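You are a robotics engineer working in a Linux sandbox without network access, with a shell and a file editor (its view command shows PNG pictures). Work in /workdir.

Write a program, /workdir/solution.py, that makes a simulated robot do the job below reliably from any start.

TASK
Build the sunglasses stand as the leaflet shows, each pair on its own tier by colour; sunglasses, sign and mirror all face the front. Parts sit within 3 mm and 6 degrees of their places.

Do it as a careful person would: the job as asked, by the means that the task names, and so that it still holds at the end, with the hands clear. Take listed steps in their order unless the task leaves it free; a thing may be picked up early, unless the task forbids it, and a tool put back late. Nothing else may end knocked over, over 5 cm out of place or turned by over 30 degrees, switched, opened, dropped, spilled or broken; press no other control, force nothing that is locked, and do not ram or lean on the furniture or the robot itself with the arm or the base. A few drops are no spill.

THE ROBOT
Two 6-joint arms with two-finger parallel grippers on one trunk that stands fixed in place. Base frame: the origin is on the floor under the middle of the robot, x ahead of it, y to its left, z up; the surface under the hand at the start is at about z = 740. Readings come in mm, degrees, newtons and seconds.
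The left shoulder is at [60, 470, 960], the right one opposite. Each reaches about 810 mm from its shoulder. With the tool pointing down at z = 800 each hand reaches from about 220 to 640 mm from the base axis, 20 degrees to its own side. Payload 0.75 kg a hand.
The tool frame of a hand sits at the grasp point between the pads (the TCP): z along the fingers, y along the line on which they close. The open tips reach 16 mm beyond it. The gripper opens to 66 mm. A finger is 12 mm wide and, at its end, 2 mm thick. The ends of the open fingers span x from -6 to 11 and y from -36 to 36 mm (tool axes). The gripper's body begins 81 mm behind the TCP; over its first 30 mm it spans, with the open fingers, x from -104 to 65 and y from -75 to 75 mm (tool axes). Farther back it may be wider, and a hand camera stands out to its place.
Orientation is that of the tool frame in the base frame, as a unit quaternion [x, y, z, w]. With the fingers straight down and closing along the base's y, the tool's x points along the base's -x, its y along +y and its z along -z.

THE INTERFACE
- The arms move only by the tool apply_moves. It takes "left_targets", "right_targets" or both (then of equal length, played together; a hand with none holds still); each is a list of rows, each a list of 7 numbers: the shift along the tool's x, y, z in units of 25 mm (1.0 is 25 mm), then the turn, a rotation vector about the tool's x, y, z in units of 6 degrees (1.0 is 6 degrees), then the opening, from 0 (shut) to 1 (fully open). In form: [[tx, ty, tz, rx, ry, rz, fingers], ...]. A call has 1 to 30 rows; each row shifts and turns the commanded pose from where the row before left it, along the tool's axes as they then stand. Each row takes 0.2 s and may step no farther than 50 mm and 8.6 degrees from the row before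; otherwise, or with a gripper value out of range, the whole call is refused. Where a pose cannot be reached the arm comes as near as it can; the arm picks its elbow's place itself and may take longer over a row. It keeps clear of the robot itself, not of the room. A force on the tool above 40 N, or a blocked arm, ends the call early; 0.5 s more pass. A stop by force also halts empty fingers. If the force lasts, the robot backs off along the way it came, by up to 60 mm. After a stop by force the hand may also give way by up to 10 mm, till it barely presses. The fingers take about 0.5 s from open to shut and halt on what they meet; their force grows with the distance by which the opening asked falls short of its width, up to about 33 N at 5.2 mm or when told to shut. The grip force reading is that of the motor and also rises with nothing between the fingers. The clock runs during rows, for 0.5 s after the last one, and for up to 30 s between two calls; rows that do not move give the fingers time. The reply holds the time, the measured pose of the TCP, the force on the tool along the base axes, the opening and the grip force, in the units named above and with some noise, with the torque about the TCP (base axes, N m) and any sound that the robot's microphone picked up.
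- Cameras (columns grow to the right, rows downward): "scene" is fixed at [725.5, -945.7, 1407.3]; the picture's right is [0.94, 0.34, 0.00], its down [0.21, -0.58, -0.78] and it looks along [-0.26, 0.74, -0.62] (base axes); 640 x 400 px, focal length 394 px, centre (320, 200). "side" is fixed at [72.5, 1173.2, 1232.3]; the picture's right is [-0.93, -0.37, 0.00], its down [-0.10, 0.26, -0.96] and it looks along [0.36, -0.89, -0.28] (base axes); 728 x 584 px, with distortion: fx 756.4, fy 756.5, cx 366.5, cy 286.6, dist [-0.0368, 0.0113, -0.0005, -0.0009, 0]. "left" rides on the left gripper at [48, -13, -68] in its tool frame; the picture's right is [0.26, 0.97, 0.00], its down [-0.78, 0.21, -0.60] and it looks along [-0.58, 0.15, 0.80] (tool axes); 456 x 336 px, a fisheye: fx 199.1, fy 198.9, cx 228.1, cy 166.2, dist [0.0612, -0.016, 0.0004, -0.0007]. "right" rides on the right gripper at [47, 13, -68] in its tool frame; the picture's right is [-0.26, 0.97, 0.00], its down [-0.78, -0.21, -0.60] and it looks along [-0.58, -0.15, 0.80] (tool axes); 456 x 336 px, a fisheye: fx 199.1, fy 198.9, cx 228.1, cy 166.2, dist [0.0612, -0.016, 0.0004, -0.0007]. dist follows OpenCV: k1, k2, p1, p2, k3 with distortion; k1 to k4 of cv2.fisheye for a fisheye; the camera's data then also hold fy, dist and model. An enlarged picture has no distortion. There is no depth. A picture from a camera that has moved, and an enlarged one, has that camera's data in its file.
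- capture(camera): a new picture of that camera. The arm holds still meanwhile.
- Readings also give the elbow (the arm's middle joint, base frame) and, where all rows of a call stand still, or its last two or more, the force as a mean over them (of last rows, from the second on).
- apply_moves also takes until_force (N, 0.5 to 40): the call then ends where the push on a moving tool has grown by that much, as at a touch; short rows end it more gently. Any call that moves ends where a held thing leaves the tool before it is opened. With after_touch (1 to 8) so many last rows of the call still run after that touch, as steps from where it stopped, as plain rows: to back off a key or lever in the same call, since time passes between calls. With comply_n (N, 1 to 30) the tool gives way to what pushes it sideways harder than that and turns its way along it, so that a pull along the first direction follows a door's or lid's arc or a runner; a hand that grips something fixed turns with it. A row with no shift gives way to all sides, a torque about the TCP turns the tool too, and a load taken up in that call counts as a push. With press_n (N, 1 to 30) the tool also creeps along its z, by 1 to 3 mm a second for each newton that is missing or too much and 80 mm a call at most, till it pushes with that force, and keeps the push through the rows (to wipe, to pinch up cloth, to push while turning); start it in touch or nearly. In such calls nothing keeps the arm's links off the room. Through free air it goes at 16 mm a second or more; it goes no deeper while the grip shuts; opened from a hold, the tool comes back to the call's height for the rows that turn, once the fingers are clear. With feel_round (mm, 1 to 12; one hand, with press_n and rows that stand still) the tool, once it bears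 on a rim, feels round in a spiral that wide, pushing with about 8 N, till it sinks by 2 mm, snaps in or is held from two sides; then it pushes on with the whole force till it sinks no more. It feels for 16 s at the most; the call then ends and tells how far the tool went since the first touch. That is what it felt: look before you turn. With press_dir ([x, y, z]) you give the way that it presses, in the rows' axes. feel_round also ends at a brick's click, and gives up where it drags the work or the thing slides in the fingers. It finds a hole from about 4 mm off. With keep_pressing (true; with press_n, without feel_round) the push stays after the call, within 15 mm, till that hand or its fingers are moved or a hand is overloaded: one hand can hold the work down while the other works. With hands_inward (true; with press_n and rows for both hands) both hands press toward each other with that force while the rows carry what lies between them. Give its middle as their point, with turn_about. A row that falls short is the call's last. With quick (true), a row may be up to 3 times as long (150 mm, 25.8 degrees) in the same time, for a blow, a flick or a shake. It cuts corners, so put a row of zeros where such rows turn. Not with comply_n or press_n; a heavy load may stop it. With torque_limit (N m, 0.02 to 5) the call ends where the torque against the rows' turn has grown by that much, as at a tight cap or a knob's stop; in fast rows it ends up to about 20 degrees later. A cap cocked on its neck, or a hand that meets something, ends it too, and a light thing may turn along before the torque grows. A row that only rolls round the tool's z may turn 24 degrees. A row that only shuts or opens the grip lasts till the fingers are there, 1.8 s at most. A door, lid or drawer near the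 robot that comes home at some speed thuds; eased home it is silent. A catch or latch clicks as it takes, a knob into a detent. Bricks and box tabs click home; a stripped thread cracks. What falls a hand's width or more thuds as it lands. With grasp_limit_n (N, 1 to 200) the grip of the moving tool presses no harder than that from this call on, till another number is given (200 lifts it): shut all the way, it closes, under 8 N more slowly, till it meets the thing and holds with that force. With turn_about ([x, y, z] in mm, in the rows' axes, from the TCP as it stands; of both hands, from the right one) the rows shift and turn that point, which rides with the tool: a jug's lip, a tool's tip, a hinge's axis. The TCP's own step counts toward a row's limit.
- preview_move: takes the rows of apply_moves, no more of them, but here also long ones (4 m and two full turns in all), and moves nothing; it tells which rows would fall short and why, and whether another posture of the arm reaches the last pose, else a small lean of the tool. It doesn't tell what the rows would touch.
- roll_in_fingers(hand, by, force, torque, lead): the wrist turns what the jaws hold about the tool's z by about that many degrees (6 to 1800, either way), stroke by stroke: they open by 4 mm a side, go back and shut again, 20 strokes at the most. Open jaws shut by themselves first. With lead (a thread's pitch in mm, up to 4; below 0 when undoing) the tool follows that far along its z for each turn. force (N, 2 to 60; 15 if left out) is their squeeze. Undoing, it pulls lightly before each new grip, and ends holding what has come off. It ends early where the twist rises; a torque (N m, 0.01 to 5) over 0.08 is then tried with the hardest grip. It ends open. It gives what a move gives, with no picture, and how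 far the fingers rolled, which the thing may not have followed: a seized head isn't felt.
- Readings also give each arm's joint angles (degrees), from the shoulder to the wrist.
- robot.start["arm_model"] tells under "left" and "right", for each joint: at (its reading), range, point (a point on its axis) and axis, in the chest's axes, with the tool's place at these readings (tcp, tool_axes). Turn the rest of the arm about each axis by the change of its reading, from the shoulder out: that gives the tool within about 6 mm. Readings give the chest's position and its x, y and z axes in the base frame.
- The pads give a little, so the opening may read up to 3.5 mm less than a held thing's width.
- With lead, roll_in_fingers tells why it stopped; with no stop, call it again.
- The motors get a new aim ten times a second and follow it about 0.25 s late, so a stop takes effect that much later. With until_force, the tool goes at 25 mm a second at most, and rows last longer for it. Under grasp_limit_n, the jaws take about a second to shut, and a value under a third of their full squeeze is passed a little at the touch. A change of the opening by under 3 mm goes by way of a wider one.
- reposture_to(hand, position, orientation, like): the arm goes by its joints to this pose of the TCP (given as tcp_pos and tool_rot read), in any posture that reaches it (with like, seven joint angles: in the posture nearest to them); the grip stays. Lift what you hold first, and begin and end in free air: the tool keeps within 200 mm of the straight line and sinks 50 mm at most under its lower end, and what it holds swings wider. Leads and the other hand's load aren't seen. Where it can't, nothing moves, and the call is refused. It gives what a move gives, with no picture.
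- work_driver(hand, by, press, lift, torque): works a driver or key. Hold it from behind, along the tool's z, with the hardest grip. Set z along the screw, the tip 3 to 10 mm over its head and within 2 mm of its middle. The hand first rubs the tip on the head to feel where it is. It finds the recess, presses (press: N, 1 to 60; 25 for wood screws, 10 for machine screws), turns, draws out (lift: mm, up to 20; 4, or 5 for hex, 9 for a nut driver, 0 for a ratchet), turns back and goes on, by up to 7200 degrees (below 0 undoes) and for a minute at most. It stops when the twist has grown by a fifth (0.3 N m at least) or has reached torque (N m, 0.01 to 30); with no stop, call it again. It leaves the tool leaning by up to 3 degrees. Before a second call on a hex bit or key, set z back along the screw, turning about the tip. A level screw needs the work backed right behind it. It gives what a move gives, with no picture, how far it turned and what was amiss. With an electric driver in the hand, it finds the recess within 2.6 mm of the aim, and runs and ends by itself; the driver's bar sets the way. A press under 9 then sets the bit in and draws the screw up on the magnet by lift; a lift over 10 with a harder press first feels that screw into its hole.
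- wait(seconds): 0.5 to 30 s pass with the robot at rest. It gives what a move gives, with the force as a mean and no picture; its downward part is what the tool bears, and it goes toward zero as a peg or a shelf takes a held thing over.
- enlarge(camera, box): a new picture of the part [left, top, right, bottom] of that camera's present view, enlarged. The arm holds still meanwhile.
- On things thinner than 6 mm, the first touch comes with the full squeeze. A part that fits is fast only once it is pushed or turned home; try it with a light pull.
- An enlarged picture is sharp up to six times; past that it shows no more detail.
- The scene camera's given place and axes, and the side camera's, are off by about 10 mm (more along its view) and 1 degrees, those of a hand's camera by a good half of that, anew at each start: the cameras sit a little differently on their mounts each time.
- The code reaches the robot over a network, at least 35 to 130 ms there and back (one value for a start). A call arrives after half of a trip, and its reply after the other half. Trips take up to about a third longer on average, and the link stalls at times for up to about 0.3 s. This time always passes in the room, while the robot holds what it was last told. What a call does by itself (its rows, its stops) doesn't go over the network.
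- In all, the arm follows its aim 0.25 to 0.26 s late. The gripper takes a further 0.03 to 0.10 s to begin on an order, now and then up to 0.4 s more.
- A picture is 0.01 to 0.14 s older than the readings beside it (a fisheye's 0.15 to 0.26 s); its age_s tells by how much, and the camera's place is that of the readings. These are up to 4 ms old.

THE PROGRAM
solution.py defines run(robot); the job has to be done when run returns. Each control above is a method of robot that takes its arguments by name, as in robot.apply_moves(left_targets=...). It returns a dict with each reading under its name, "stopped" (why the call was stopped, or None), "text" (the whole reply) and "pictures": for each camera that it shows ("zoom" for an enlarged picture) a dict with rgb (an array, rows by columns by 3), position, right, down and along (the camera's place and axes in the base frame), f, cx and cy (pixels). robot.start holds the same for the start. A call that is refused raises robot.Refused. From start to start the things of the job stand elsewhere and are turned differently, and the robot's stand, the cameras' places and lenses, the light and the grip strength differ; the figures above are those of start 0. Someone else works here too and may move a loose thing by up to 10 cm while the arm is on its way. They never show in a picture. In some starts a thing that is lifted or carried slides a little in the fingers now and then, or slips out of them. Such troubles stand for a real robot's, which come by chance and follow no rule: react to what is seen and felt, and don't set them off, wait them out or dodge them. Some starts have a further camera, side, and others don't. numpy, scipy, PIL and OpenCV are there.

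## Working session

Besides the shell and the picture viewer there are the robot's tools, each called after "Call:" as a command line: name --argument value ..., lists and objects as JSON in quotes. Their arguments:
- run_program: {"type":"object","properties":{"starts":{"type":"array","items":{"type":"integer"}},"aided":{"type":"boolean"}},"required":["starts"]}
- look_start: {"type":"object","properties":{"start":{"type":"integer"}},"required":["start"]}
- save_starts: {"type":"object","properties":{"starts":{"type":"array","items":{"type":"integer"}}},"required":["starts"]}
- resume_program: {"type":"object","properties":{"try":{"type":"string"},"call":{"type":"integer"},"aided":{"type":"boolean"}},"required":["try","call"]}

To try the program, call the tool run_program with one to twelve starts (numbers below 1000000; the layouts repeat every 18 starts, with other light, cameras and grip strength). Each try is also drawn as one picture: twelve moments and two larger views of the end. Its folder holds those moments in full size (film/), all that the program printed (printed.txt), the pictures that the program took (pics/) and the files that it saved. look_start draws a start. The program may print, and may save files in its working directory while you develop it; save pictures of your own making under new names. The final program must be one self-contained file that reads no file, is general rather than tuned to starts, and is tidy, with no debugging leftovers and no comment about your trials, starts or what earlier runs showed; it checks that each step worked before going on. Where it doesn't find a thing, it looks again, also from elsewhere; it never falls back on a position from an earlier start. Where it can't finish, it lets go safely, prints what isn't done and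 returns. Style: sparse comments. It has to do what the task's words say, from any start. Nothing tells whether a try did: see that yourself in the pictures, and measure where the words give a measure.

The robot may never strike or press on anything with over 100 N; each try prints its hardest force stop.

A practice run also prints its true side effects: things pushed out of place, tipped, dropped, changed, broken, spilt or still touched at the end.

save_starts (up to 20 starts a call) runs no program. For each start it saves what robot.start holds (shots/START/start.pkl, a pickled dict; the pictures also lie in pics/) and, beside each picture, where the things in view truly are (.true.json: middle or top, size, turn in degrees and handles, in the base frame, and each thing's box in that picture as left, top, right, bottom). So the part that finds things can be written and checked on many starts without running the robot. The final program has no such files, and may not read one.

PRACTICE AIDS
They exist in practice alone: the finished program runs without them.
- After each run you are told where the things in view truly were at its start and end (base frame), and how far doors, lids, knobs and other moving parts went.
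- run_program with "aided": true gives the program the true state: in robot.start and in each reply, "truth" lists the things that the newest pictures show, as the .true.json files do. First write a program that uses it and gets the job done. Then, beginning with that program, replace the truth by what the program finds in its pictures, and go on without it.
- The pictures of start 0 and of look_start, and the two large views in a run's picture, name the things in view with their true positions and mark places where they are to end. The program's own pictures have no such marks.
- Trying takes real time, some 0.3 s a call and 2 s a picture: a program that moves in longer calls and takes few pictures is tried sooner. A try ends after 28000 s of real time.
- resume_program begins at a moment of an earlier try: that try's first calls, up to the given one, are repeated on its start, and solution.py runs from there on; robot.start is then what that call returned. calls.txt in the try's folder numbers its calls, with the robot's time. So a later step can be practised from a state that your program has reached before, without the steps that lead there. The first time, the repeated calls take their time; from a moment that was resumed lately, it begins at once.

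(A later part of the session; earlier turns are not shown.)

```bash
cd /workdir; sed -n '/CHECKPOINT.*pink sung/,/CHECKPOINT.*post/p' runs/041_start242/log.txt | grep -v "carry" | cut -c1-150
```

```text
 740 CHECKPOINT 491 pink sunglasses
 740 GRASP pink sunglasses left 405 [480.1 106.5 740.1] tilt 27.0 skew 0 at [-36.5   0.   42. ]
 746 L128 l pink[0.49 0.47 0.70 n500 s0.3] post[0.62 0.52 0.98 n243 s0.9]
 748   folds [0 0] 0.51 0.40 -> 0.51 0.40
 748 L129 l pink[0.51 0.40 0.63 n425 s1.7] post[0.69 0.51 0.96 n145 s0.9]
 749   at grip [-0.3  1.1 -0.2]
 750   width 5.0 6
 752   folds [0. 0.] 0.55 0.39 -> 0.55 0.39
 752 L130 l pink[0.55 0.39 0.81 n371 s0.8] post[0.63 0.58 0.96 n237 s1.3] holder[0.44 0.44 0.79 n30 s0.4] mirror[0.73 0.56 0.79 n56 s0.6]
 752   held [ 0.3  0.2  0.1 -0.1  1.  -0. ]
 753 PASS pink sunglasses left 14 gap 27.0 [ 333.1  -13.9 1123.5] at [ 3.5  0.  31. ]
 756 L131 l pink[0.56 0.49 0.95 n381 s0.9] gbar[0.54 0.46 0.85 n418 s0.7] beam[0.50 0.49 0.99 n256 s0.8] tbar[0.66 0.48 0.94 n331 s1.6] post[0.65 0.54
 761 L132 r pink[0.53 0.51 0.79 n495 s0.5] gbar[0.57 0.50 0.87 n500 s1.0] beam[0.54 0.38 0.99 n128 s0.5] !tbar[0.00 0.00 0.00 n0 s0.0] post[0.54 0.45 
 764 L133 r pink[0.54 0.51 0.77 n454 s1.1] gbar[0.57 0.49 0.89 n464 s1.1] beam[0.56 0.50 0.98 n96 s0.7] tbar[0.53 0.50 0.92 n28 s0.1] post[0.50 0.48 0
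 765   at grip [-0.1 -0.8  0.6]
 766   width 5.4 6
 772 L134 r pink[0.53 0.51 0.68 n305 s0.9] gbar[0.58 0.52 0.89 n435 s3.9] beam[0.48 0.47 0.99 n263 s2.3] tbar[0.64 0.57 0.91 n161 s0.9] post[0.56 0.50
 780 L135 r pink[0.56 0.51 0.79 n354 s2.5] gbar[0.62 0.60 0.83 n271 s0.5] beam[0.51 0.48 0.97 n238 s1.3] post[0.61 0.58 0.87 n120 s0.4] !gbar[0.00 0.0
 785 L136 r pink[0.56 0.52 0.79 n349 s0.7] gbar[0.66 0.57 0.94 n60 s0.8] beam[0.49 0.35 0.91 n56 s0.5] post[0.60 0.52 0.83 n56 s0.4] teal[0.72 0.63 0.
 785 CHECKPOINT 520 enter
 801 L137 r pink[0.56 0.54 0.75 n331 s2.6] gbar[0.67 0.58 0.71 n75 s1.8] beam[0.43 0.39 0.94 n90 s1.4] post[0.65 0.55 0.90 n86 s0.7] teal[0.72 0.61 0.
 801   lay [ 0.4 -0.8  2.5  0.5  0.3 -0. ] [0. 0.]
 801   try 0 True [0. 0.] [0. 0.]
 805 L138 r pink[0.53 0.51 0.80 n500 s1.8] gbar[0.73 0.57 0.82 n189 s2.0] !beam[0.00 0.00 0.00 n0 s0.0] !post[0.66 0.51 0.75 n17 s0.3] teal[0.69 0.55 
 805   RESULT pink sunglasses True 0.53 0.56 [-3.8  1.1  0.4 -0.4  0.1 -0.9]
 807 L139 r pink[0.55 0.50 0.85 n500 s0.9] gbar[0.73 0.58 0.88 n210 s1.0] !beam[0.00 0.00 0.00 n0 s0.0] !post[0.00 0.00 0.00 n0 s0.0] teal[0.69 0.42 0
 807   RESULT pink sunglasses True 0.55 0.56 [-4.1  1.1  0.2 -0.7 -0.1 -1. ]
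 808   at grip [-1.   0.4  0.4]
 810   width 5.3 6
 814 L140 r pink[0.57 0.52 0.79 n349 s2.3] gbar[0.69 0.58 0.94 n65 s0.6] beam[0.48 0.42 0.65 n77 s0.3] post[0.63 0.53 0.87 n63 s0.3] teal[0.72 0.63 0.
 815 CHECKPOINT 540 enter
 830 L141 r pink[0.58 0.52 0.77 n342 s2.8] gbar[0.59 0.57 0.71 n81 s1.7] beam[0.40 0.36 0.91 n90 s1.1] post[0.64 0.54 0.90 n84 s0.4] teal[0.72 0.64 0.
 830   lay [ 0.7  0.9  2.1  0.9  0.1 -0.2] [ 2.  -0.8]
 842 L142 r pink[0.58 0.52 0.77 n344 s1.4] gbar[0.75 0.58 0.71 n73 s0.6] beam[0.43 0.34 0.88 n78 s1.2] post[0.64 0.54 0.87 n79 s0.6] teal[0.71 0.59 0.
 842   lay [-0.3  0.7  2.4  0.5 -0.1 -0.1] [ 2.  -0.8]
 842   try 1 True [ 2.  -0.8] [ 2.  -0.8]
 847 L143 r pink[0.53 0.49 0.81 n500 s1.8] gbar[0.68 0.58 0.79 n211 s1.5] !beam[0.00 0.00 0.00 n0 s0.0] post[0.67 0.51 0.75 n27 s0.3] teal[0.69 0.49 0
 847   RESULT pink sunglasses True 0.53 0.58 [-1.6  1.7  0.3 -0.9  0.   0. ]
 849 L144 r pink[0.54 0.48 0.86 n500 s0.5] gbar[0.65 0.57 0.93 n227 s0.7] !beam[0.00 0.00 0.00 n0 s0.0] !post[0.00 0.00 0.00 n0 s0.0] teal[0.66 0.37 0
 849   RESULT pink sunglasses True 0.54 0.58 [-1.8  1.1 -0.1 -0.9  0.2 -0.4]
 850   at grip [-0.6  0.2 -0.6]
 852   width 5.3 6
 857 L145 r pink[0.60 0.44 0.80 n318 s0.6] gbar[0.73 0.58 0.95 n63 s0.5] beam[0.48 0.38 0.70 n70 s0.5] post[0.60 0.53 0.88 n68 s0.2] teal[0.72 0.63 0.
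 857 CHECKPOINT 566 enter
 863 L146 r pink[0.59 0.42 0.83 n316 s0.4] gbar[0.62 0.58 0.87 n78 s0.8] beam[0.44 0.39 0.83 n108 s0.5] post[0.62 0.55 0.93 n104 s0.4] teal[0.73 0.64 
 863   lay [ 0.3 -0.5  2.  -0.2 -0.1 -0.1] [ 2.  -1.3]
 863   try 2 True [ 2.  -1.3] [ 2.  -1.3]
 866 L147 r pink[0.58 0.57 0.82 n500 s0.6] gbar[0.54 0.53 0.69 n175 s0.8] !beam[0.00 0.00 0.00 n0 s0.0] post[0.66 0.52 0.75 n42 s0.2] teal[0.67 0.37 0
 866   RESULT pink sunglasses True 0.58 0.59 [ 2.  -1.3  0.1 -0.6 -0.2 -0.1]
 869 L148 r pink[0.56 0.53 0.80 n500 s0.4] gbar[0.60 0.45 0.94 n160 s1.0] !beam[0.00 0.00 0.00 n0 s0.0] !post[0.00 0.00 0.00 n0 s0.0] teal[0.66 0.33 0
 869   RESULT pink sunglasses True 0.56 0.59 [ 1.7 -1.4 -0.1 -0.8 -0.1 -0.2]
 871   at grip [0.  0.5 1.4]
 872   at grip [-1.5  1.2  0.4]
 873   width 5.1 6
 877 L149 r pink[0.61 0.44 0.85 n326 s0.5] gbar[0.69 0.57 0.94 n62 s0.4] beam[0.46 0.37 0.70 n62 s0.3] post[0.62 0.53 0.88 n63 s0.2] teal[0.72 0.63 0.
 877 CHECKPOINT 583 enter
 883 L150 r pink[0.59 0.43 0.77 n322 s0.5] gbar[0.64 0.58 0.86 n75 s0.9] beam[0.43 0.36 0.81 n102 s1.2] post[0.59 0.54 0.90 n99 s0.4] teal[0.73 0.64 0
 883   lay [-0.7 -0.1  1.1  0.1  0.1 -0.1] [ 2.  -1.2]
 883   try 3 True [ 2.  -1.2] [ 2.  -1.2]
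 886 L151 r pink[0.57 0.55 0.83 n500 s0.7] gbar[0.54 0.51 0.84 n173 s1.4] !beam[0.00 0.00 0.00 n0 s0.0] post[0.65 0.51 0.75 n31 s0.3] teal[0.67 0.42 0
 886   RESULT pink sunglasses True 0.57 0.59 [ 1.3 -1.3  0.5 -0.6 -0.1 -0.2]
 888 L152 r pink[0.57 0.54 0.83 n500 s0.6] gbar[0.59 0.51 0.84 n163 s0.7] !beam[0.00 0.00 0.00 n0 s0.0] !post[0.00 0.00 0.00 n0 s0.0] teal[0.66 0.35 0
 889   RESULT pink sunglasses True 0.57 0.59 [ 1.3 -1.4 -0.1 -0.5  0.  -0.3]
 891   at grip [ 0.5 -0.8 -0.5]
 892   width 5.2 6
 897 L153 r pink[0.58 0.51 0.77 n320 s1.1] gbar[0.62 0.60 0.84 n281 s0.5] beam[0.58 0.52 0.96 n270 s1.1] post[0.61 0.57 0.89 n127 s0.4] !gbar[0.00 0.0
 900 L154 r pink[0.59 0.53 0.84 n328 s0.6] gbar[0.69 0.58 0.94 n62 s0.6] beam[0.53 0.36 0.68 n50 s0.7] post[0.61 0.54 0.86 n65 s0.2] teal[0.72 0.63 0.
 901 CHECKPOINT 603 enter
 914 L155 r pink[0.58 0.53 0.81 n318 s0.8] gbar[0.67 0.60 0.62 n77 s1.1] beam[0.44 0.33 0.85 n102 s1.0] post[0.63 0.56 0.85 n100 s0.5] teal[0.72 0.63 
 914   lay [-0.1 -0.3  2.2  0.5  0.1  0.1] [ 1.9 -0.7]
 914   try 4 True [ 1.9 -0.7] [ 1.9 -0.7]
 918 L156 r pink[0.54 0.53 0.82 n500 s1.5] gbar[0.65 0.54 0.81 n202 s1.7] !beam[0.00 0.00 0.00 n0 s0.0] post[0.67 0.52 0.75 n32 s0.1] teal[0.67 0.39 0
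 918   RESULT pink sunglasses True 0.54 0.58 [-1.8  0.5  0.1 -0.5  0.1 -0.1]
 920 L157 r pink[0.54 0.49 0.85 n500 s0.5] gbar[0.66 0.56 0.79 n220 s1.0] !beam[0.00 0.00 0.00 n0 s0.0] !post[0.00 0.00 0.00 n0 s0.0] teal[0.67 0.47 0
 920   RESULT pink sunglasses True 0.54 0.58 [-2.3  0.6 -0.3 -0.8  0.  -0.1]
 921   at grip [ 0.4 -0.6  0.5]
 923   width 5.1 6
 928 L158 r pink[0.55 0.49 0.62 n390 s3.5] gbar[0.66 0.58 0.86 n72 s0.3] beam[0.46 0.41 0.72 n79 s0.3] post[0.62 0.53 0.88 n69 s0.2] teal[0.72 0.63 0.
 928 CHECKPOINT 622 enter
 942 L159 r pink[0.57 0.49 0.69 n362 s2.8] gbar[0.70 0.48 0.95 n97 s2.7] beam[0.41 0.34 0.83 n74 s1.1] post[0.61 0.54 0.88 n78 s1.0] teal[0.72 0.63 0.
 942   lay [-0.3  1.6  1.6  1.1  0.6 -0.3] [ 2.  -0.7]
 955 L160 r pink[0.57 0.50 0.74 n359 s1.4] gbar[0.66 0.47 0.94 n93 s3.1] beam[0.40 0.34 0.83 n83 s1.8] post[0.62 0.54 0.88 n76 s1.1] teal[0.72 0.63 0.
 955   lay [-0.8  1.5  2.   0.2 -0.1 -0.1] [ 2.  -0.7]
 961 L161 r pink[0.57 0.49 0.76 n357 s2.2] gbar[0.54 0.42 0.95 n89 s4.6] beam[0.34 0.23 0.82 n87 s1.0] post[0.61 0.54 0.82 n81 s1.7] teal[0.72 0.63 0.
 961   lay [0.3 0.8 1.  1.1 0.1 0.2] [ 2.  -0.7]
 961   try 5 True [ 2.  -0.7] [ 2.  -0.7]
 965 L162 r pink[0.50 0.44 0.84 n500 s2.2] gbar[0.71 0.61 0.98 n273 s1.9] !beam[0.00 0.00 0.00 n0 s0.0] post[0.65 0.52 0.75 n32 s0.5] teal[0.70 0.46 0
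 965   RESULT pink sunglasses True 0.50 0.57 [-1.8  2.   0.2 -1.1  0.5  0.1]
 967 L163 r pink[0.56 0.51 0.86 n500 s1.6] gbar[0.75 0.57 0.91 n259 s0.4] !beam[0.00 0.00 0.00 n0 s0.0] !post[0.00 0.00 0.00 n0 s0.0] teal[0.68 0.41 0
 967   RESULT pink sunglasses True 0.56 0.57 [-2.3  1.6 -0.7 -1.7  1.6  0.1]
 969   at grip [ 0.6 -0.1  0.7]
 971   width 5.2 6
 976 L164 r pink[0.59 0.51 0.71 n331 s1.8] gbar[0.64 0.57 0.94 n62 s0.5] beam[0.49 0.44 0.71 n74 s0.3] post[0.64 0.53 0.81 n64 s0.1] teal[0.72 0.63 0.
 976 CHECKPOINT 650 enter
 990 L165 r pink[0.58 0.50 0.74 n335 s0.2] gbar[0.71 0.60 0.65 n83 s2.6] beam[0.43 0.39 0.87 n109 s1.1] post[0.61 0.56 0.86 n102 s0.4] teal[0.70 0.58 
 990   lay [ 0.   0.5  2.3 -0.1  0.2  0.2] [ 2. -1.]
 990   try 6 True [ 2. -1.] [ 2. -1.]
 994 L166 r pink[0.52 0.49 0.75 n500 s1.5] gbar[0.63 0.58 0.80 n209 s1.8] !beam[0.00 0.00 0.00 n0 s0.0] post[0.61 0.52 0.75 n34 s0.2] teal[0.66 0.41 0
 994   RESULT pink sunglasses True 0.52 0.58 [-1.8  0.9  0.3 -0.8  0.1 -0.6]
 996 L167 r pink[0.52 0.46 0.85 n500 s0.6] gbar[0.69 0.59 0.83 n256 s0.6] !beam[0.00 0.00 0.00 n0 s0.0] !post[0.00 0.00 0.00 n0 s0.0] teal[0.66 0.43 0
 996   RESULT pink sunglasses True 0.52 0.58 [-2.3  0.9 -0.2 -1.2  0.2 -0.6]
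 997   at grip [ 0.4 -0.6 -1. ]
 999   width 5.1 6
1003 L168 r pink[0.59 0.50 0.74 n312 s1.4] gbar[0.69 0.58 0.95 n64 s0.5] beam[0.48 0.41 0.67 n80 s0.5] post[0.60 0.53 0.74 n79 s0.2] teal[0.72 0.63 0.
1003 CHECKPOINT 669 enter
1015 L169 r pink[0.58 0.52 0.82 n315 s0.4] gbar[0.63 0.59 0.79 n78 s1.9] beam[0.46 0.44 0.91 n119 s1.7] post[0.63 0.56 0.92 n103 s0.4] teal[0.70 0.60 
1015   lay [-0.1 -0.1  2.9 -0.6 -0.4  0.1] [ 2.  -1.1]
1015   try 7 True [ 2.  -1.1] [ 2.  -1.1]
1018 L170 r pink[0.55 0.55 0.77 n500 s0.8] gbar[0.55 0.53 0.68 n190 s1.3] !beam[0.00 0.00 0.00 n0 s0.0] post[0.67 0.52 0.75 n40 s0.2] teal[0.68 0.34 0
1018   RESULT pink sunglasses True 0.55 0.58 [-0.5 -1.1  0.2 -0.7 -0.3  0.1]
1019 CHECKPOINT 681 post
```

```bash
cd /workdir; ls; wc -l src/*.py; cat solution.py | head -30
```

```text
bak_ctx10a
bak_ctx11a
bak_ctx12a
bak_ctx13a
bak_ctx14a
bak_ctx5
bak_ctx6
bak_ctx7a
bak_ctx7b
bak_ctx8a
bak_ctx9a
bak_ctx9b
dev
pics
runs
shots
solution.py
src
start0
v
   105 src/a_geo.py
   163 src/b_shape.py
   132 src/c_parts.py
   243 src/d_vision.py
    65 src/dbg.py
   224 src/e_arm.py
   279 src/f_world.py
   219 src/g_plan.py
   278 src/h_cell.py
   273 src/i_hands.py
   262 src/i_join.py
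   437 src/j_job.py
  2680 total
import os, sys
os.environ['OMP_NUM_THREADS']=os.environ['OPENBLAS_NUM_THREADS']='1'
sys.path[:0]=['/workdir/src','/workdir/dev']
from j_job import run
```

```bash
cd /workdir; cp -r src bak_ctx15a; cat src/i_hands.py
```

```text
from h_cell import *  #D

# ---------------------------------------------------------------- picking and placing

GRIPS = {kind: Grips(kind) for kind in PINCHES}
HOVER = 55
IN_GRIP = np.array([0.7, 0.15, 0.7, 0.3, 1.5, 0.3])


def slip(before, after):
    """How far a held part has gone between the fingertips, and how far it has turned."""
    return norm(twist(pose(-PINCH) @ after @ inv(before) @ pose(PINCH)).reshape(2, 3), axis=1)


class Hands(Cell):
    """Picks parts up, slides them, sets them down and passes them from hand to hand."""

    def costs(self, kind, T, obstacles, rise=HOVER, only=True, away=raised):
        """What each grip of each arm costs on a part that lies at T."""
        grips, margin = GRIPS[kind], -3 * (self.setbacks > 3)
        costs = np.full((2, len(grips.costs)), np.inf)
        for arm, row, some in zip(self.arms, costs, np.broadcast_to(only, costs.shape)):
            row[some] = access(arm, T @ grips.poses[some], grips.openings[some], obstacles, rise, margin, away)
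        return costs + grips.costs

    def watch(self, arm, part, *others, around=None):
        points = np.r_[app(part.where(), part.shape.corners), frame(arm, app(part.where(), part.shape.centre), 35)]
        if around is not None:
            points = np.r_[points, app(around, lattice((-45, 45), (-45, 45), (-25, 10)))]
        return self.look(arm, points, part, *others)

    def find_in_hand(self, arm):
        """Looks for the held part where it may have slid down or turned between the fingers; tells whether it shows."""
        part, down, options = arm.held, -arm.tool()[2, :3] * [1, 0, 1], []
        pic, held = arm.zoom(frame(arm, app(arm.tool(), PINCH), 70)), part.T
        for far, turn in lattice((0, 12, 24, 36), (0, -20, 20, -40, 40)):
            self.put(part, pose(PINCH + far * down, spin(1, turn)) @ pose(-PINCH) @ held, 2 * SLID, arm)
            fit = self.fit(arm, pic, part)
            if fit.good and fit.score > 0.45 and fit.weakest > 0.22 and fit.strain < 3:
                options.append(((fit.score - 0.3) * np.sqrt(fit.extent), part.T, fit))
        _, T, fit = max(options, key=lambda option: option[0], default=(0, held, None))
        self.put(part, T, 2 * SLID, arm)
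        if fit:
            self.absorb(arm, part, fit)
        dbg.log("INHAND", part.kind, slip(held, part.T), sorted(round(o[0], 1) for o in options)[::-1][:6], arm.width)  #D
        dbg.looked(self, arm, pic, {part: self.fit(arm, pic, part)})  #D
        return bool(fit)

    def check_held(self, arm, *others, around=None):
        part, before = arm.held, arm.held.T
        self.blur([part], IN_GRIP)
        seen = self.watch(arm, part, *others, around=around)
        part.unseen = part not in seen and not (arm.width > 1 and self.find_in_hand(arm))
        if part.unseen:
            raise Trouble("the %s does not show in the hand" % part.kind)
        if slip(before, part.T).max() > 12:
            raise Trouble("the %s has slid in the fingers" % part.kind)
        return seen

    def close_on(self, part, arm, g, skew=0):
        """Takes the open hand the last way to a grip and shuts it; a skewed hand turns the part square to the pads."""
        grips = GRIPS[part.kind]
        grip, width, opening = grips.squared[g], grips.widths[g], arm.opening
        point = app(grip, PINCH)
        for _ in range(4):
            self.reach(arm, part.T @ about(point, skew, grips.pivot) @ grip, 0.3)
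            miss = app(inv(part.T) @ arm.tool(), PINCH) - point
            dbg.log("  at grip", miss)  #D
            if norm(miss[:2]) < 2 and abs(miss[2]) < 1.2:
                break
        arm.jaws(0)
        dbg.log("  width", arm.width, width)  #D
        if not -4.5 < arm.width - width < 2 + 0.4 * abs(skew) or arm.width < 1:
            arm.jaws(opening)
            raise Trouble("the fingers missed the %s" % part.kind)
        shift = app(inv(arm.tool()) @ part.T, point) - PINCH
        left = np.sign(skew) * np.clip(3 * (arm.width - width + 0.8), 0, abs(skew))
        doubt = np.array([2, 0.3, 2, 0.6, 2, 0.6]) + abs(skew) * np.array([0.05, 0.02, 0.03, 0.1, 0.05, 0.1])
        self.put(part, pose(shift * [1, 0, 1]) @ inv(about(point, left, grips.pivot) @ grip), doubt, arm)
        arm.held, arm.grip, arm.wide, part.unseen = part, g, opening, False

    def approach(self, part, arm, T):
        """Takes the hand to a pose over a part and makes sure that the part is there."""
        self.travel(arm, arm.joints(T))
        self.blur([part], on_table(1, 1))
        if part not in self.watch(arm, part):
            if not part.built:
                self.forget(part)
            raise Trouble("the %s is not where it was" % part.kind)

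    def grasp(self, part, arm, g, skew=0, away=raised):
        """Takes the open hand to a part by sight and grips it."""
        grips = GRIPS[part.kind]
        dbg.log("GRASP", part.kind, arm.name, g, part.T[:3, 3], "tilt", np.degrees(np.arcsin((part.T @ grips.poses[g])[2, 0])).round(), "skew", grips.skews[g], "at", app(grips.poses[g], PINCH))  #D
        grip = about(app(grips.poses[g], PINCH), skew) @ grips.poses[g]
        arm.opening = grips.openings[g] + 0.5 * abs(skew)
        self.approach(part, arm, away(part.T @ grip, HOVER))
        cost = access(arm, (part.T @ grip)[None], np.array([arm.opening]), self.obstacles(part), HOVER, -4, away)
        if np.isinf(cost[0]):
            raise Trouble("the %s has moved" % part.kind)
        self.reach(arm, away(part.T @ grip, 25))
        self.reach(arm, away(part.T @ grip, 5 + 0.4 * abs(grips.skews[g])))
        if part not in self.watch(arm, part) and part not in self.parts:
            raise Trouble("the %s has gone" % part.kind)
        self.close_on(part, arm, g, skew + grips.skews[g])

    def draw_out(self, arm):
        """Takes the part just gripped sideways from under whatever it would catch on when lifted."""
        part, tool = arm.held, arm.tool()
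        points, obstacles = app(part.where(), part.shape.edges[::3, :3]), self.obstacles(self.the("holder"))

        def gap(*shifts):
            return obstacles.distance(points + np.array(shifts)[:, None], table=False).min()

        def cost(shift):
            rising = gap(*(shift + np.outer(range(10, 91, 8), Z)))
            return norm(shift) + 12 * max(min(beside - 1, 5) - min(rising, gap(shift / 2 + 3 * Z)), 0)
        beside = gap(3 * Z)
        shifts = np.array([far * spin(2, way)[:, 0] for far, way in lattice((0, 15, 30, 45), range(0, 360, 30))])[11:]
        q, ease = reachable(arm, pose(shifts + 3 * Z) @ tool)
        free = (ease > -2) & (obstacles.clearance(arm, q, spheres(arm.width, arm), False) > 4)
        caught = part.kind not in SLOTS and cost(shifts[0]) > 15
        if caught and free.any() and norm(shift := min(shifts[free], key=cost)):
            dbg.log("DRAW", part.kind, shift, cost(shifts[0]), cost(shift))  #D
            self.lift(arm, 3, 0.3)
            self.reach(arm, pose(shift + 3 * Z) @ tool, 0.3)

    def pick(self, part, arm, g):
        self.grasp(part, arm, g)
        self.drawn.add(part.kind)
        if part.kind in SLOTS:
            self.jostle(2)
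        self.draw_out(arm)
        self.lift(arm, HOVER - 10)
        self.check_held(arm)
        dbg.log("  held", twist(pose(-PINCH) @ part.T @ GRIPS[part.kind].squared[g] @ pose(PINCH)))  #D

    def carry(self, arm, goal, pace=0.2, push=None):
        """Takes the held part to a pose; tells by how much the readings miss it."""
        self.reach(arm, goal @ inv(arm.held.T), pace, push)
        miss = twist(inv(goal) @ arm.held.where())
        dbg.log("  carry", " " if push is None else "T", miss, arm.force)  #D
        return miss

    def release(self, arm):
        part, T = arm.held, arm.held.where()
        arm.jaws(arm.wide)
        arm.held = None
        self.put(part, T, np.array([2, 2, 2, 1, 1, 1.5]))
        return part

    def drag(self, part, arm, g, goal, skew=0):
        """Slides a part over the table in the grip, without lifting it."""
        self.grasp(part, arm, g, skew)
        ahead = np.zeros(3)
        try:
            for _ in range(4):
                self.carry(arm, pose(ahead) @ goal, 0.15, 0)
                miss = (goal - part.where())[:3, 3] * [1, 1, 0]
                ahead += 0.8 * miss
                if norm(miss) < 4 or norm(ahead) > 40:
                    break
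        finally:
            arm.relax()
            self.release(arm)
            height = TABLE + HOLDER_TOP * (part.kind in SLOTS)
            self.put(part, flat(*part.T[:2, 3], height, heading(part.T[:3, 0])), on_table(4, 4))
            if part.kind in SLOTS:
                self.place_holder(part)
                self.jostle(1)
        self.lift(arm, HOVER)
        self.watch(arm, part)

    def pull(self, part, arm, hook, shift):
        """Dips the shut fingertips into a part's mortise and draws it over the table."""
        dbg.log("PULL", part.kind, arm.name, part.T[:3, 3], shift, (part.T @ hook)[:3, 2].round(2).tolist())  #D
        arm.opening = 0
        self.approach(part, arm, raised(part.T @ hook, HOVER))
        self.reach(arm, raised(part.T @ hook, 12))
        self.watch(arm, part)
        start = part.T
        for height in (3, 1):
            self.reach(arm, raised(start @ hook, height), 0.3)
        for way in (0, shift):
            self.reach(arm, pose(way - 7 * Z) @ start @ hook, 0.15, 0)
            dbg.log("  pull", twist(inv(start) @ arm.tool() @ inv(hook)), arm.force)  #D
        went = (arm.tool() - start @ hook)[:3, 3] * [1, 1, 0]
        self.put(part, pose(went) @ start, on_table(6, 8))
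        self.lift(arm, HOVER)
        self.approach(part, arm, arm.tool())
        dbg.log("  pulled", (part.T - start)[:3, 3], twist(inv(start) @ part.T)[5])  #D
        if norm((part.T - start)[:3, 3]) < 20:
            raise Trouble("the %s has not come nearer" % part.kind)

    def hold_again(self, arm, part, T):
        if part not in self.parts:
            self.parts.append(part)
            self.lost.pop()
        self.put(part, T, IN_GRIP, arm)
        arm.held = part

    def set_down(self, arm, goal):
        self.travel(arm, arm.joints(raised(goal, 35) @ inv(arm.held.T)))
        self.check_held(arm)
        self.carry(arm, raised(goal, 6))
        self.carry(arm, goal, push=0)
        hold, width = arm.held.T, arm.width
        part = self.release(arm)
        self.put(part, flat(*part.T[:2, 3], TABLE, heading(part.T[:3, 0])), on_table(3, 2))
        self.lift(arm, HOVER)
        if part not in self.watch(arm, part) and (part in self.parts or self.missing(part.kind)):
            arm.jaws(0)
            if abs(arm.width - width) < min(2, width - 1):
                self.hold_again(arm, part, hold)
                raise Trouble("the %s has come along on a finger" % part.kind)
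            arm.jaws(arm.wide)

    def meeting(self, giver, costs):
        """A pose in the air for the held part and a grip on it for the other hand, given what each grip costs."""
        part, taker, obstacles = giver.held, self.other(giver), self.obstacles()
        grips, own = GRIPS[part.kind], spheres(giver.wide, giver)
        own = Obstacles([], (app(inv(part.T), own[:, :3]), own[:, 3]), ROOM[:0])
        hands = np.array([spheres(opening, taker) for opening in grips.openings])
        gaps = own.distance(app(behind(grips.poses, np.array([[0], [20], [45]])), hands[..., :3]), hands[..., 3]).min(0)
        costs = np.where((gaps > 7) & (grips.skews == 0), costs + 2 * np.maximum(25 - gaps, 0), np.inf)
        T = pose(RNG.uniform((300, -200, 850), (540, 200, 1150), (5000, 3)), Rotation.random(5000, RNG).as_matrix())

        def effort(arm, tools):
            q, ease = reachable(arm, behind(tools, np.array([[0], [45]])))
            ease = np.where(abs(q[0] - q[1]).max(1) < 30, ease.min(0), -1)
            return q, np.where(ease > 3, 1.5 * np.maximum(20 - ease, 0) + 15 * (1 + tools[:, 2, 2]), np.inf)

        q, cost = effort(giver, T @ inv(part.T))
        rows = np.flatnonzero(np.isfinite(cost))
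        rows = rows[obstacles.clearance(giver, q[:, rows], self.hand(giver)).min(0) > 35]
        best = (np.inf,)
        for g in np.argsort(costs)[:60]:
            if costs[g] < best[0]:
                other_q, total = effort(taker, T[rows] @ grips.poses[g])
                total += cost[rows] + costs[g]
                for i in np.argsort(total)[:6]:
                    arms = Obstacles([], limb(giver, q[0, rows[i]], spheres(giver.wide, giver)[-len(BODY):]))
                    if (total[i] < best[0] and obstacles.clearance(taker, other_q[:, i], hands[g]).min() > 35
                            and arms.clearance(taker, other_q[:, i], hands[g][-len(BODY):]).min() > 25):
                        best = total[i], q[0, rows[i]], g
        if np.isinf(best[0]):
            raise Trouble("no way to pass the %s to the other hand" % part.kind)
        dbg.log("PASS", part.kind, giver.name, round(best[0]), "gap", gaps[best[2]].round(), giver.tool(best[1])[:3, 3], "at", app(grips.poses[best[2]], PINCH))  #D
        return best[1:]

    def hand_over(self, giver, costs):
        part, taker = giver.held, self.other(giver)
        q, g = self.meeting(giver, costs)
        self.travel(giver, q)
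        self.check_held(giver)
        hold, grip, taker.opening = part.T, GRIPS[part.kind].poses[g], GRIPS[part.kind].openings[g]
        self.put(part, part.where(), np.array([5, 5, 5, 2, 2, 2]))
        giver.held = None
        try:
            self.travel(taker, taker.joints(behind(part.T @ grip, 45)), False)
            for distance in (22, 4):
                if part not in self.watch(taker, part):
                    raise Trouble("the %s does not show in the other hand" % part.kind)
                self.reach(taker, behind(part.T @ grip, distance), 0.3)
            self.close_on(part, taker, g)
        except Trouble:
            self.hold_again(giver, part, hold)
            self.reach(taker, behind(taker.tool(), 25))
            raise
        giver.jaws(giver.wide)
        self.reach(giver, behind(giver.tool(), 45), 0.3)
        self.travel(giver, giver.home, False)
        self.check_held(taker)
```

```bash
cd /workdir; cat src/i_join.py
```

```text
from i_hands import *  #D

# ---------------------------------------------------------------- joining

PLAY = {"beam": (0.3, 0.3, 0.1, 0.15, 0.15, 1.3), "sign": (0.3, 0.3, 0.2, 1.5, 0.3, 0.3),
        "mirror": (0.3, 0.3, 0.2, 1.5, 0.3, 0.6), "sunglasses": (1, 1, 0.3, 0.4, 0.4, 0.8)}

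TENON_LIGHT = {"temple bar": 0.4, "grooved bar": 0.76}  # the least brightness of a tenon's top against the bar's own


def play_of(part):
    return np.array(PLAY.get(part.kind.split()[-1], (0.25, 0.25, 0.1, 0.2, 0.2, 0.9)))


def misfit(part):
    return twist(inv(part.parent.T @ part.place) @ part.where())


def seated(part, depth, slack=1.6):
    """Sunglasses lie loose in their groove; the other parts are guided once they are well in."""
    miss = abs(misfit(part))
    if "sunglasses" in part.kind:
        return norm(miss[:2]) < slack and miss[2] < 2.8 and miss[3:].max() < 4
    return norm(miss[:2]) < 3.5 and miss[2] < min(0.4 * depth, 5) and miss[3:].max() < 6


def lead(taps):
    """The aim that offsets the part's drift in earlier taps, each given by its aim and by where the part came down."""
    return np.clip(sum((aim - down for aim, down in taps), np.zeros(2)) / (len(taps) + 0.7), -2, 2)


def next_aim(taps):
    """Where the hole most likely is after these failed taps."""
    spots = lattice(*[np.linspace(-4, 4, 25)] * 2)

    def near(points, sigma):
        return np.exp(-0.5 * (norm(spots - points, axis=-1) / sigma) ** 2)
    chance = np.prod([near(0, 1.2)] + [1 - 0.8 * near(down, 1.1) for _, down in taps], 0)
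    return spots[(near(spots[:, None], 1.1) @ chance).argmax()] + lead(taps)


class Joiner(Hands):
    """Fits parts into the stand."""

    def __init__(self, robot):
        super().__init__(robot)
        self.stand, self.astray = [], False

    def loosen(self):
        """After a touch each part of the stand may lie anywhere within its play."""
        offsets = [np.clip(misfit(part), -2 * play_of(part), 2 * play_of(part)) for part in self.stand[1:]]
        self.blur(self.stand[:1], on_table(0.7, 0.3))
        for part, offset in zip(self.stand[1:], offsets):
            kept = 1 if "sunglasses" in part.kind else 0.6
            self.tie(part, part.parent, part.place @ nudge(kept * offset), play_of(part))

    def squared(self, T, limit):
        """The pose T turned about its upright, by no more than the limit, to run with the plinth."""
        turn = (heading((inv(T) @ self.stand[0].T)[:3, 0]) + 90) % 180 - 90
        return T @ flat(0, 0, 0, np.clip(turn, -limit, limit))

    def peek(self, arm, goal, height, parent):
        """The posture beside the goal from which the camera sees most of what is to take the held part."""
        points = app(parent.T, parent.shape.edges[:, :3])
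        points = points[np.argsort(norm(points - goal[:3, 3] - 15 * Z, axis=1))[:200:2]]
        shifts = np.r_[[0 * X], 45 * spin(2, np.arange(0, 360, 45))[:, :, 0]] + height * Z
        T = goal @ pose(shifts) @ inv(arm.held.T)
        q, ease = reachable(arm, T)
        solids = np.r_[moved(arm.held.shape.screen, arm.held.T), fingers(arm.width, -60).screen]
        shows = [1 - hidden(app(inv(t @ arm.eye()), points), moved(solids, inv(arm.eye()))).mean() for t in T]
        free = (ease > 0) & (self.obstacles().clearance(arm, q, self.hand(arm)) > 12)
        return q[np.argmax(np.where(free, shows, 0) + 0.05 * (np.arange(len(q)) == 0))]

    def lower(self, arm, goal, heights):
        """Comes down over a pose without ever rising, as a joint that turns back first loses its way."""
        height = (arm.held.where() - goal)[2, 3]
        for i, step in enumerate([*heights, heights[-1], heights[-1]]):
            miss = self.carry(arm, raised(goal, min(step, height - 0.7)))
            height = (arm.held.where() - goal)[2, 3]
            if i >= len(heights) - 1 and (norm(miss[:2]) < 0.9 or height < heights[-1] - 1.2):
                break

    def enter_slot(self, arm, goal, depth):
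        """Dips one corner of a tab into its slot, slides it against two walls and rights it there."""
        half = TABS[arm.held.kind]

        def leaning(signs, x, y, z, pitch, roll):
            corner = np.r_[signs * half, -depth]
            R = spin(1, signs[0] * np.degrees(pitch / half[0] / 2)) @ spin(0, -signs[1] * roll)
            return goal @ pose(np.r_[signs * (half + [x, y]), z], R) @ pose(-corner)

        def ease(signs):
            q, ease = reachable(arm, np.array([leaning(signs, *stage) for stage in stages]) @ inv(arm.held.T))
            return min(ease.min(), self.obstacles().clearance(arm, q[:1], spheres(arm.width, arm))[0])

        stages = ((-4, -half[1], 0, 8, 20), (-4, -half[1], -2.5, 8, 20), (-4, 1.5, -4, 8, 16), (-4, 1, -4.5, 8, 3),
                  (2.5, 0.5, -5, 8, 0), (1.5, 0, -8, 4, 0))
        signs = max(lattice((1, -1), (1, -1)), key=ease)
        self.lower(arm, leaning(signs, *stages[0]), (8, 3))
        for stage in stages[1:]:
            self.carry(arm, leaning(signs, *stage), 0.1, 0)

    def lay_on(self, arm, aim):
        """Nothing guides sunglasses, so they are brought by sight to just over their place; tells whether they are."""
        part, aim = arm.held, np.r_[aim, 0, 0, 0, 0]
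        for _ in range(3):
            for _ in range(5):
                miss = self.carry(arm, raised(part.parent.T @ part.place @ nudge(aim), 1.4))
                if norm(miss[:2]) < 0.65 and abs(miss[2]) < 1:
                    break
            self.check_held(arm, part.parent, around=part.parent.T @ part.place)
            miss = misfit(part) - aim
            dbg.log("  lay", miss, aim[:2])  #D
            if norm(miss[:2]) < 0.9 and miss[2] < 3:
                break
        return norm(miss[:2]) < 2 and miss[2] < 3.5

    def tenon_shows(self, arm, bar):
        """Whether a tenon fills the bar's hole. The readings cannot tell, as the beam tips under a bar."""
        pic = arm.zoom(app(bar.where(), lattice((-45, 45), (-25, 25), (0, 15))))
        self.age(arm)
        self.blur([bar], IN_GRIP)
        self.track(arm, pic, bar)
        T = self.predict(arm, bar)[0]

        def light(x, z):
            points = app(T, lattice((x - 1, x, x + 1), (-1, 0, 1), (z,)))
            return np.median(sample(pic.colour, pic.project(points)[None])[..., 0]) + 1e-3
        ratio = max(min(light(5.5 * end, z) / light(11.5 * end, 10) for end in (1, -1)) for z in (9.3, 8))
        dbg.log("  tenon %.2f" % ratio)  #D
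        return ratio > TENON_LIGHT[bar.kind]

    def press_home(self, arm, depth):
        """Follows up a part that has touched down; tells whether it went home."""
        part = arm.held
        parent, place = part.parent, part.place
        if misfit(part)[2] > max(depth - 2.5, 3):
            return False
        goal = self.squared(self.squared(parent.T, 1.5 * ("bar" in part.kind)) @ place, 1)
        for push in (1, 3, 5):
            if self.carry(arm, goal, 0.12, push)[2] < 2:
                break
        dbg.log("  home %.1f" % misfit(part)[2])  #D
        return self.tenon_shows(arm, part) if "bar" in part.kind else misfit(part)[2] < 4

    def go_in(self, arm, depth, aim):
        """One try at putting the held part in; tells whether it went home, and where it came down."""
        part = arm.held
        goal = self.squared(part.parent.T @ part.place, 0.4)
        if "sunglasses" in part.kind:
            self.lower(arm, goal @ pose((*aim, 0)), (10, 6.5))
            return self.lay_on(arm, aim), aim
        if part.kind in TABS:
            self.enter_slot(arm, goal @ pose((*2.2 * aim, 0)), depth)
            return self.press_home(arm, depth), aim
        if "bar" in part.kind:  # a beam that tips takes its tenon outward
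            goal = goal @ pose(0.4 * unit(part.place[:3, 3] * Y) @ part.place[:3, :3])
        self.lower(arm, goal @ pose((*aim, 0)), (depth + 5.5, depth + 3))
        down = (inv(goal) @ part.where())[:2, 3]
        self.carry(arm, raised(goal @ pose((*aim, 0)), max(depth - 5, 0)), 0.1, 0)
        return self.press_home(arm, depth), down

    def let_go(self, arm, depth):
        """Opens the hand and looks whether the part sits in its place; if not, grips it again."""
        part, g, score, tool = arm.held, arm.grip, arm.held.score, arm.tool()
        self.release(arm)
        part.built = True
        self.stand.append(part)
        for rise in (28, 55):
            self.reach(arm, raised(tool, rise), partly=True)
            self.loosen()
            self.blur([part], np.array([1, 1, 1, 1, 1, 1]))
            seen = part in self.watch(arm, part, part.parent, around=part.parent.T @ part.place)
            dbg.log("  RESULT", part.kind, seen, "%.2f %.2f" % (part.score, score), misfit(part))  #D
            clear = seen and (depth > 30 or part.score > 0.72 * min(score, 0.6))
            if clear and seated(part, depth) and ("bar" not in part.kind or self.tenon_shows(arm, part)):
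                self.reach(arm, raised(tool, HOVER + 5), partly=True)
                return True
        self.stand.pop().built = False
        if not seen or abs(misfit(part)[3:]).max() > 8:
            self.put(part, raised(part.parent.T @ part.place, depth / 2), np.array([2, 2, 3, 2, 2, 2]))
        self.reach(arm, raised(part.T @ GRIPS[part.kind].poses[g], 8))
        self.close_on(part, arm, g)
        return False

    def check_over(self, arm):
        """Looks at the held part and at its place on the stand."""
        part = arm.held
        self.loosen()
        return any(seen.built for seen in self.check_held(arm, part.parent, around=part.parent.T @ part.place))

    def insert(self, arm, parent, place, depth):
        """Fits the held part at its place in the parent's frame."""
        part, taps, loose = arm.held, [], "sunglasses" in arm.held.kind
        part.parent, part.place = parent, place
        for attempt in range(12):
            if attempt % 4 == 0:
                self.travel(arm, self.peek(arm, parent.T @ place, depth + 28, parent))
                if not self.check_over(arm):
                    self.astray = True
                    raise Trouble("the stand is not where it was")
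                self.carry(arm, raised(parent.T @ place, depth + 20), 0.5)
            self.carry(arm, raised(parent.T @ place, depth + 10))
            self.check_held(arm, parent, around=parent.T @ place)
            dbg.checkpoint(self, "enter")  #D
            aim = lead(taps) if loose else next_aim(taps)
            home, down = self.go_in(arm, depth, aim)
            dbg.log("  try", attempt, home, aim, down)  #D
            if home and self.let_go(arm, depth):
                return
            taps.append((aim, misfit(part)[:2] if loose and home else down))
            self.lift(arm, depth + 18 - misfit(part)[2], 0.3)
            self.loosen()
        raise Trouble("the %s does not go in" % part.kind)

    def inspect(self, part):
        """Looks at a part of the stand from several sides; tells whether it showed."""
        seen = 0
        self.blur([part], on_table(2, 1))
        for slope, skip, arm in itertools.product((60, 35), (0, 3), self.arms):
            if seen < 2 and self.view(app(part.T, 25 * Z), 210, slope, skip, [arm]):
                seen += part in self.watch(arm, part, part.parent)
        dbg.log("INSPECT", part.kind, seen, misfit(part))  #D
        return seen > 0

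    def reseat(self, part, aim):
        """Grips sunglasses that have crept and lays them anew; tells whether a hand could get at them."""
        grips = GRIPS[part.kind]
        costs = self.costs(part.kind, part.T, self.obstacles(part), only=grips.widths > 5, away=behind)
        if np.isinf(costs.min()):
            return False
        a, g = np.argwhere(costs == costs.min())[0]
        dbg.log("RESEAT", part.kind, costs.min())  #D
        arm = self.arms[a]
        self.grasp(part, arm, g, away=behind)
        try:
            self.check_held(arm, part.parent)
            self.lay_on(arm, aim)
        finally:
            self.release(arm)
            self.reach(arm, behind(arm.tool(), HOVER), 0.3, partly=True)
        return True

    def find_stand(self):
        """Finds the plinth afresh, should it have been moved, and with it all that stands on it."""
        plinth, parts = self.stand[0], self.parts
        for skip in range(3):
            if not (arm := self.view(plinth.T[:3, 3], 380, 25 * skip, skip)):
                continue
            pic = arm.zoom(frame(arm, plinth.T[:3, 3], 210))
            self.age(arm)
            self.parts = [part for part in parts if not part.built]
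            found = self.search(arm, pic, [("plinth", np.eye(4))], in_workspace)
            self.parts = parts
            if found:
                dbg.log("STAND", twist(inv(plinth.T) @ found[0].T))  #D
                self.tie(plinth, found[0], np.eye(4), np.zeros(6))
                for part in self.stand[1:]:
                    self.tie(part, part.parent, part.place, play_of(part))
                return
        self.blur(self.stand, on_table(10, 4))
        self.scan(plinth.T[:3, 3], 300, 50)
```

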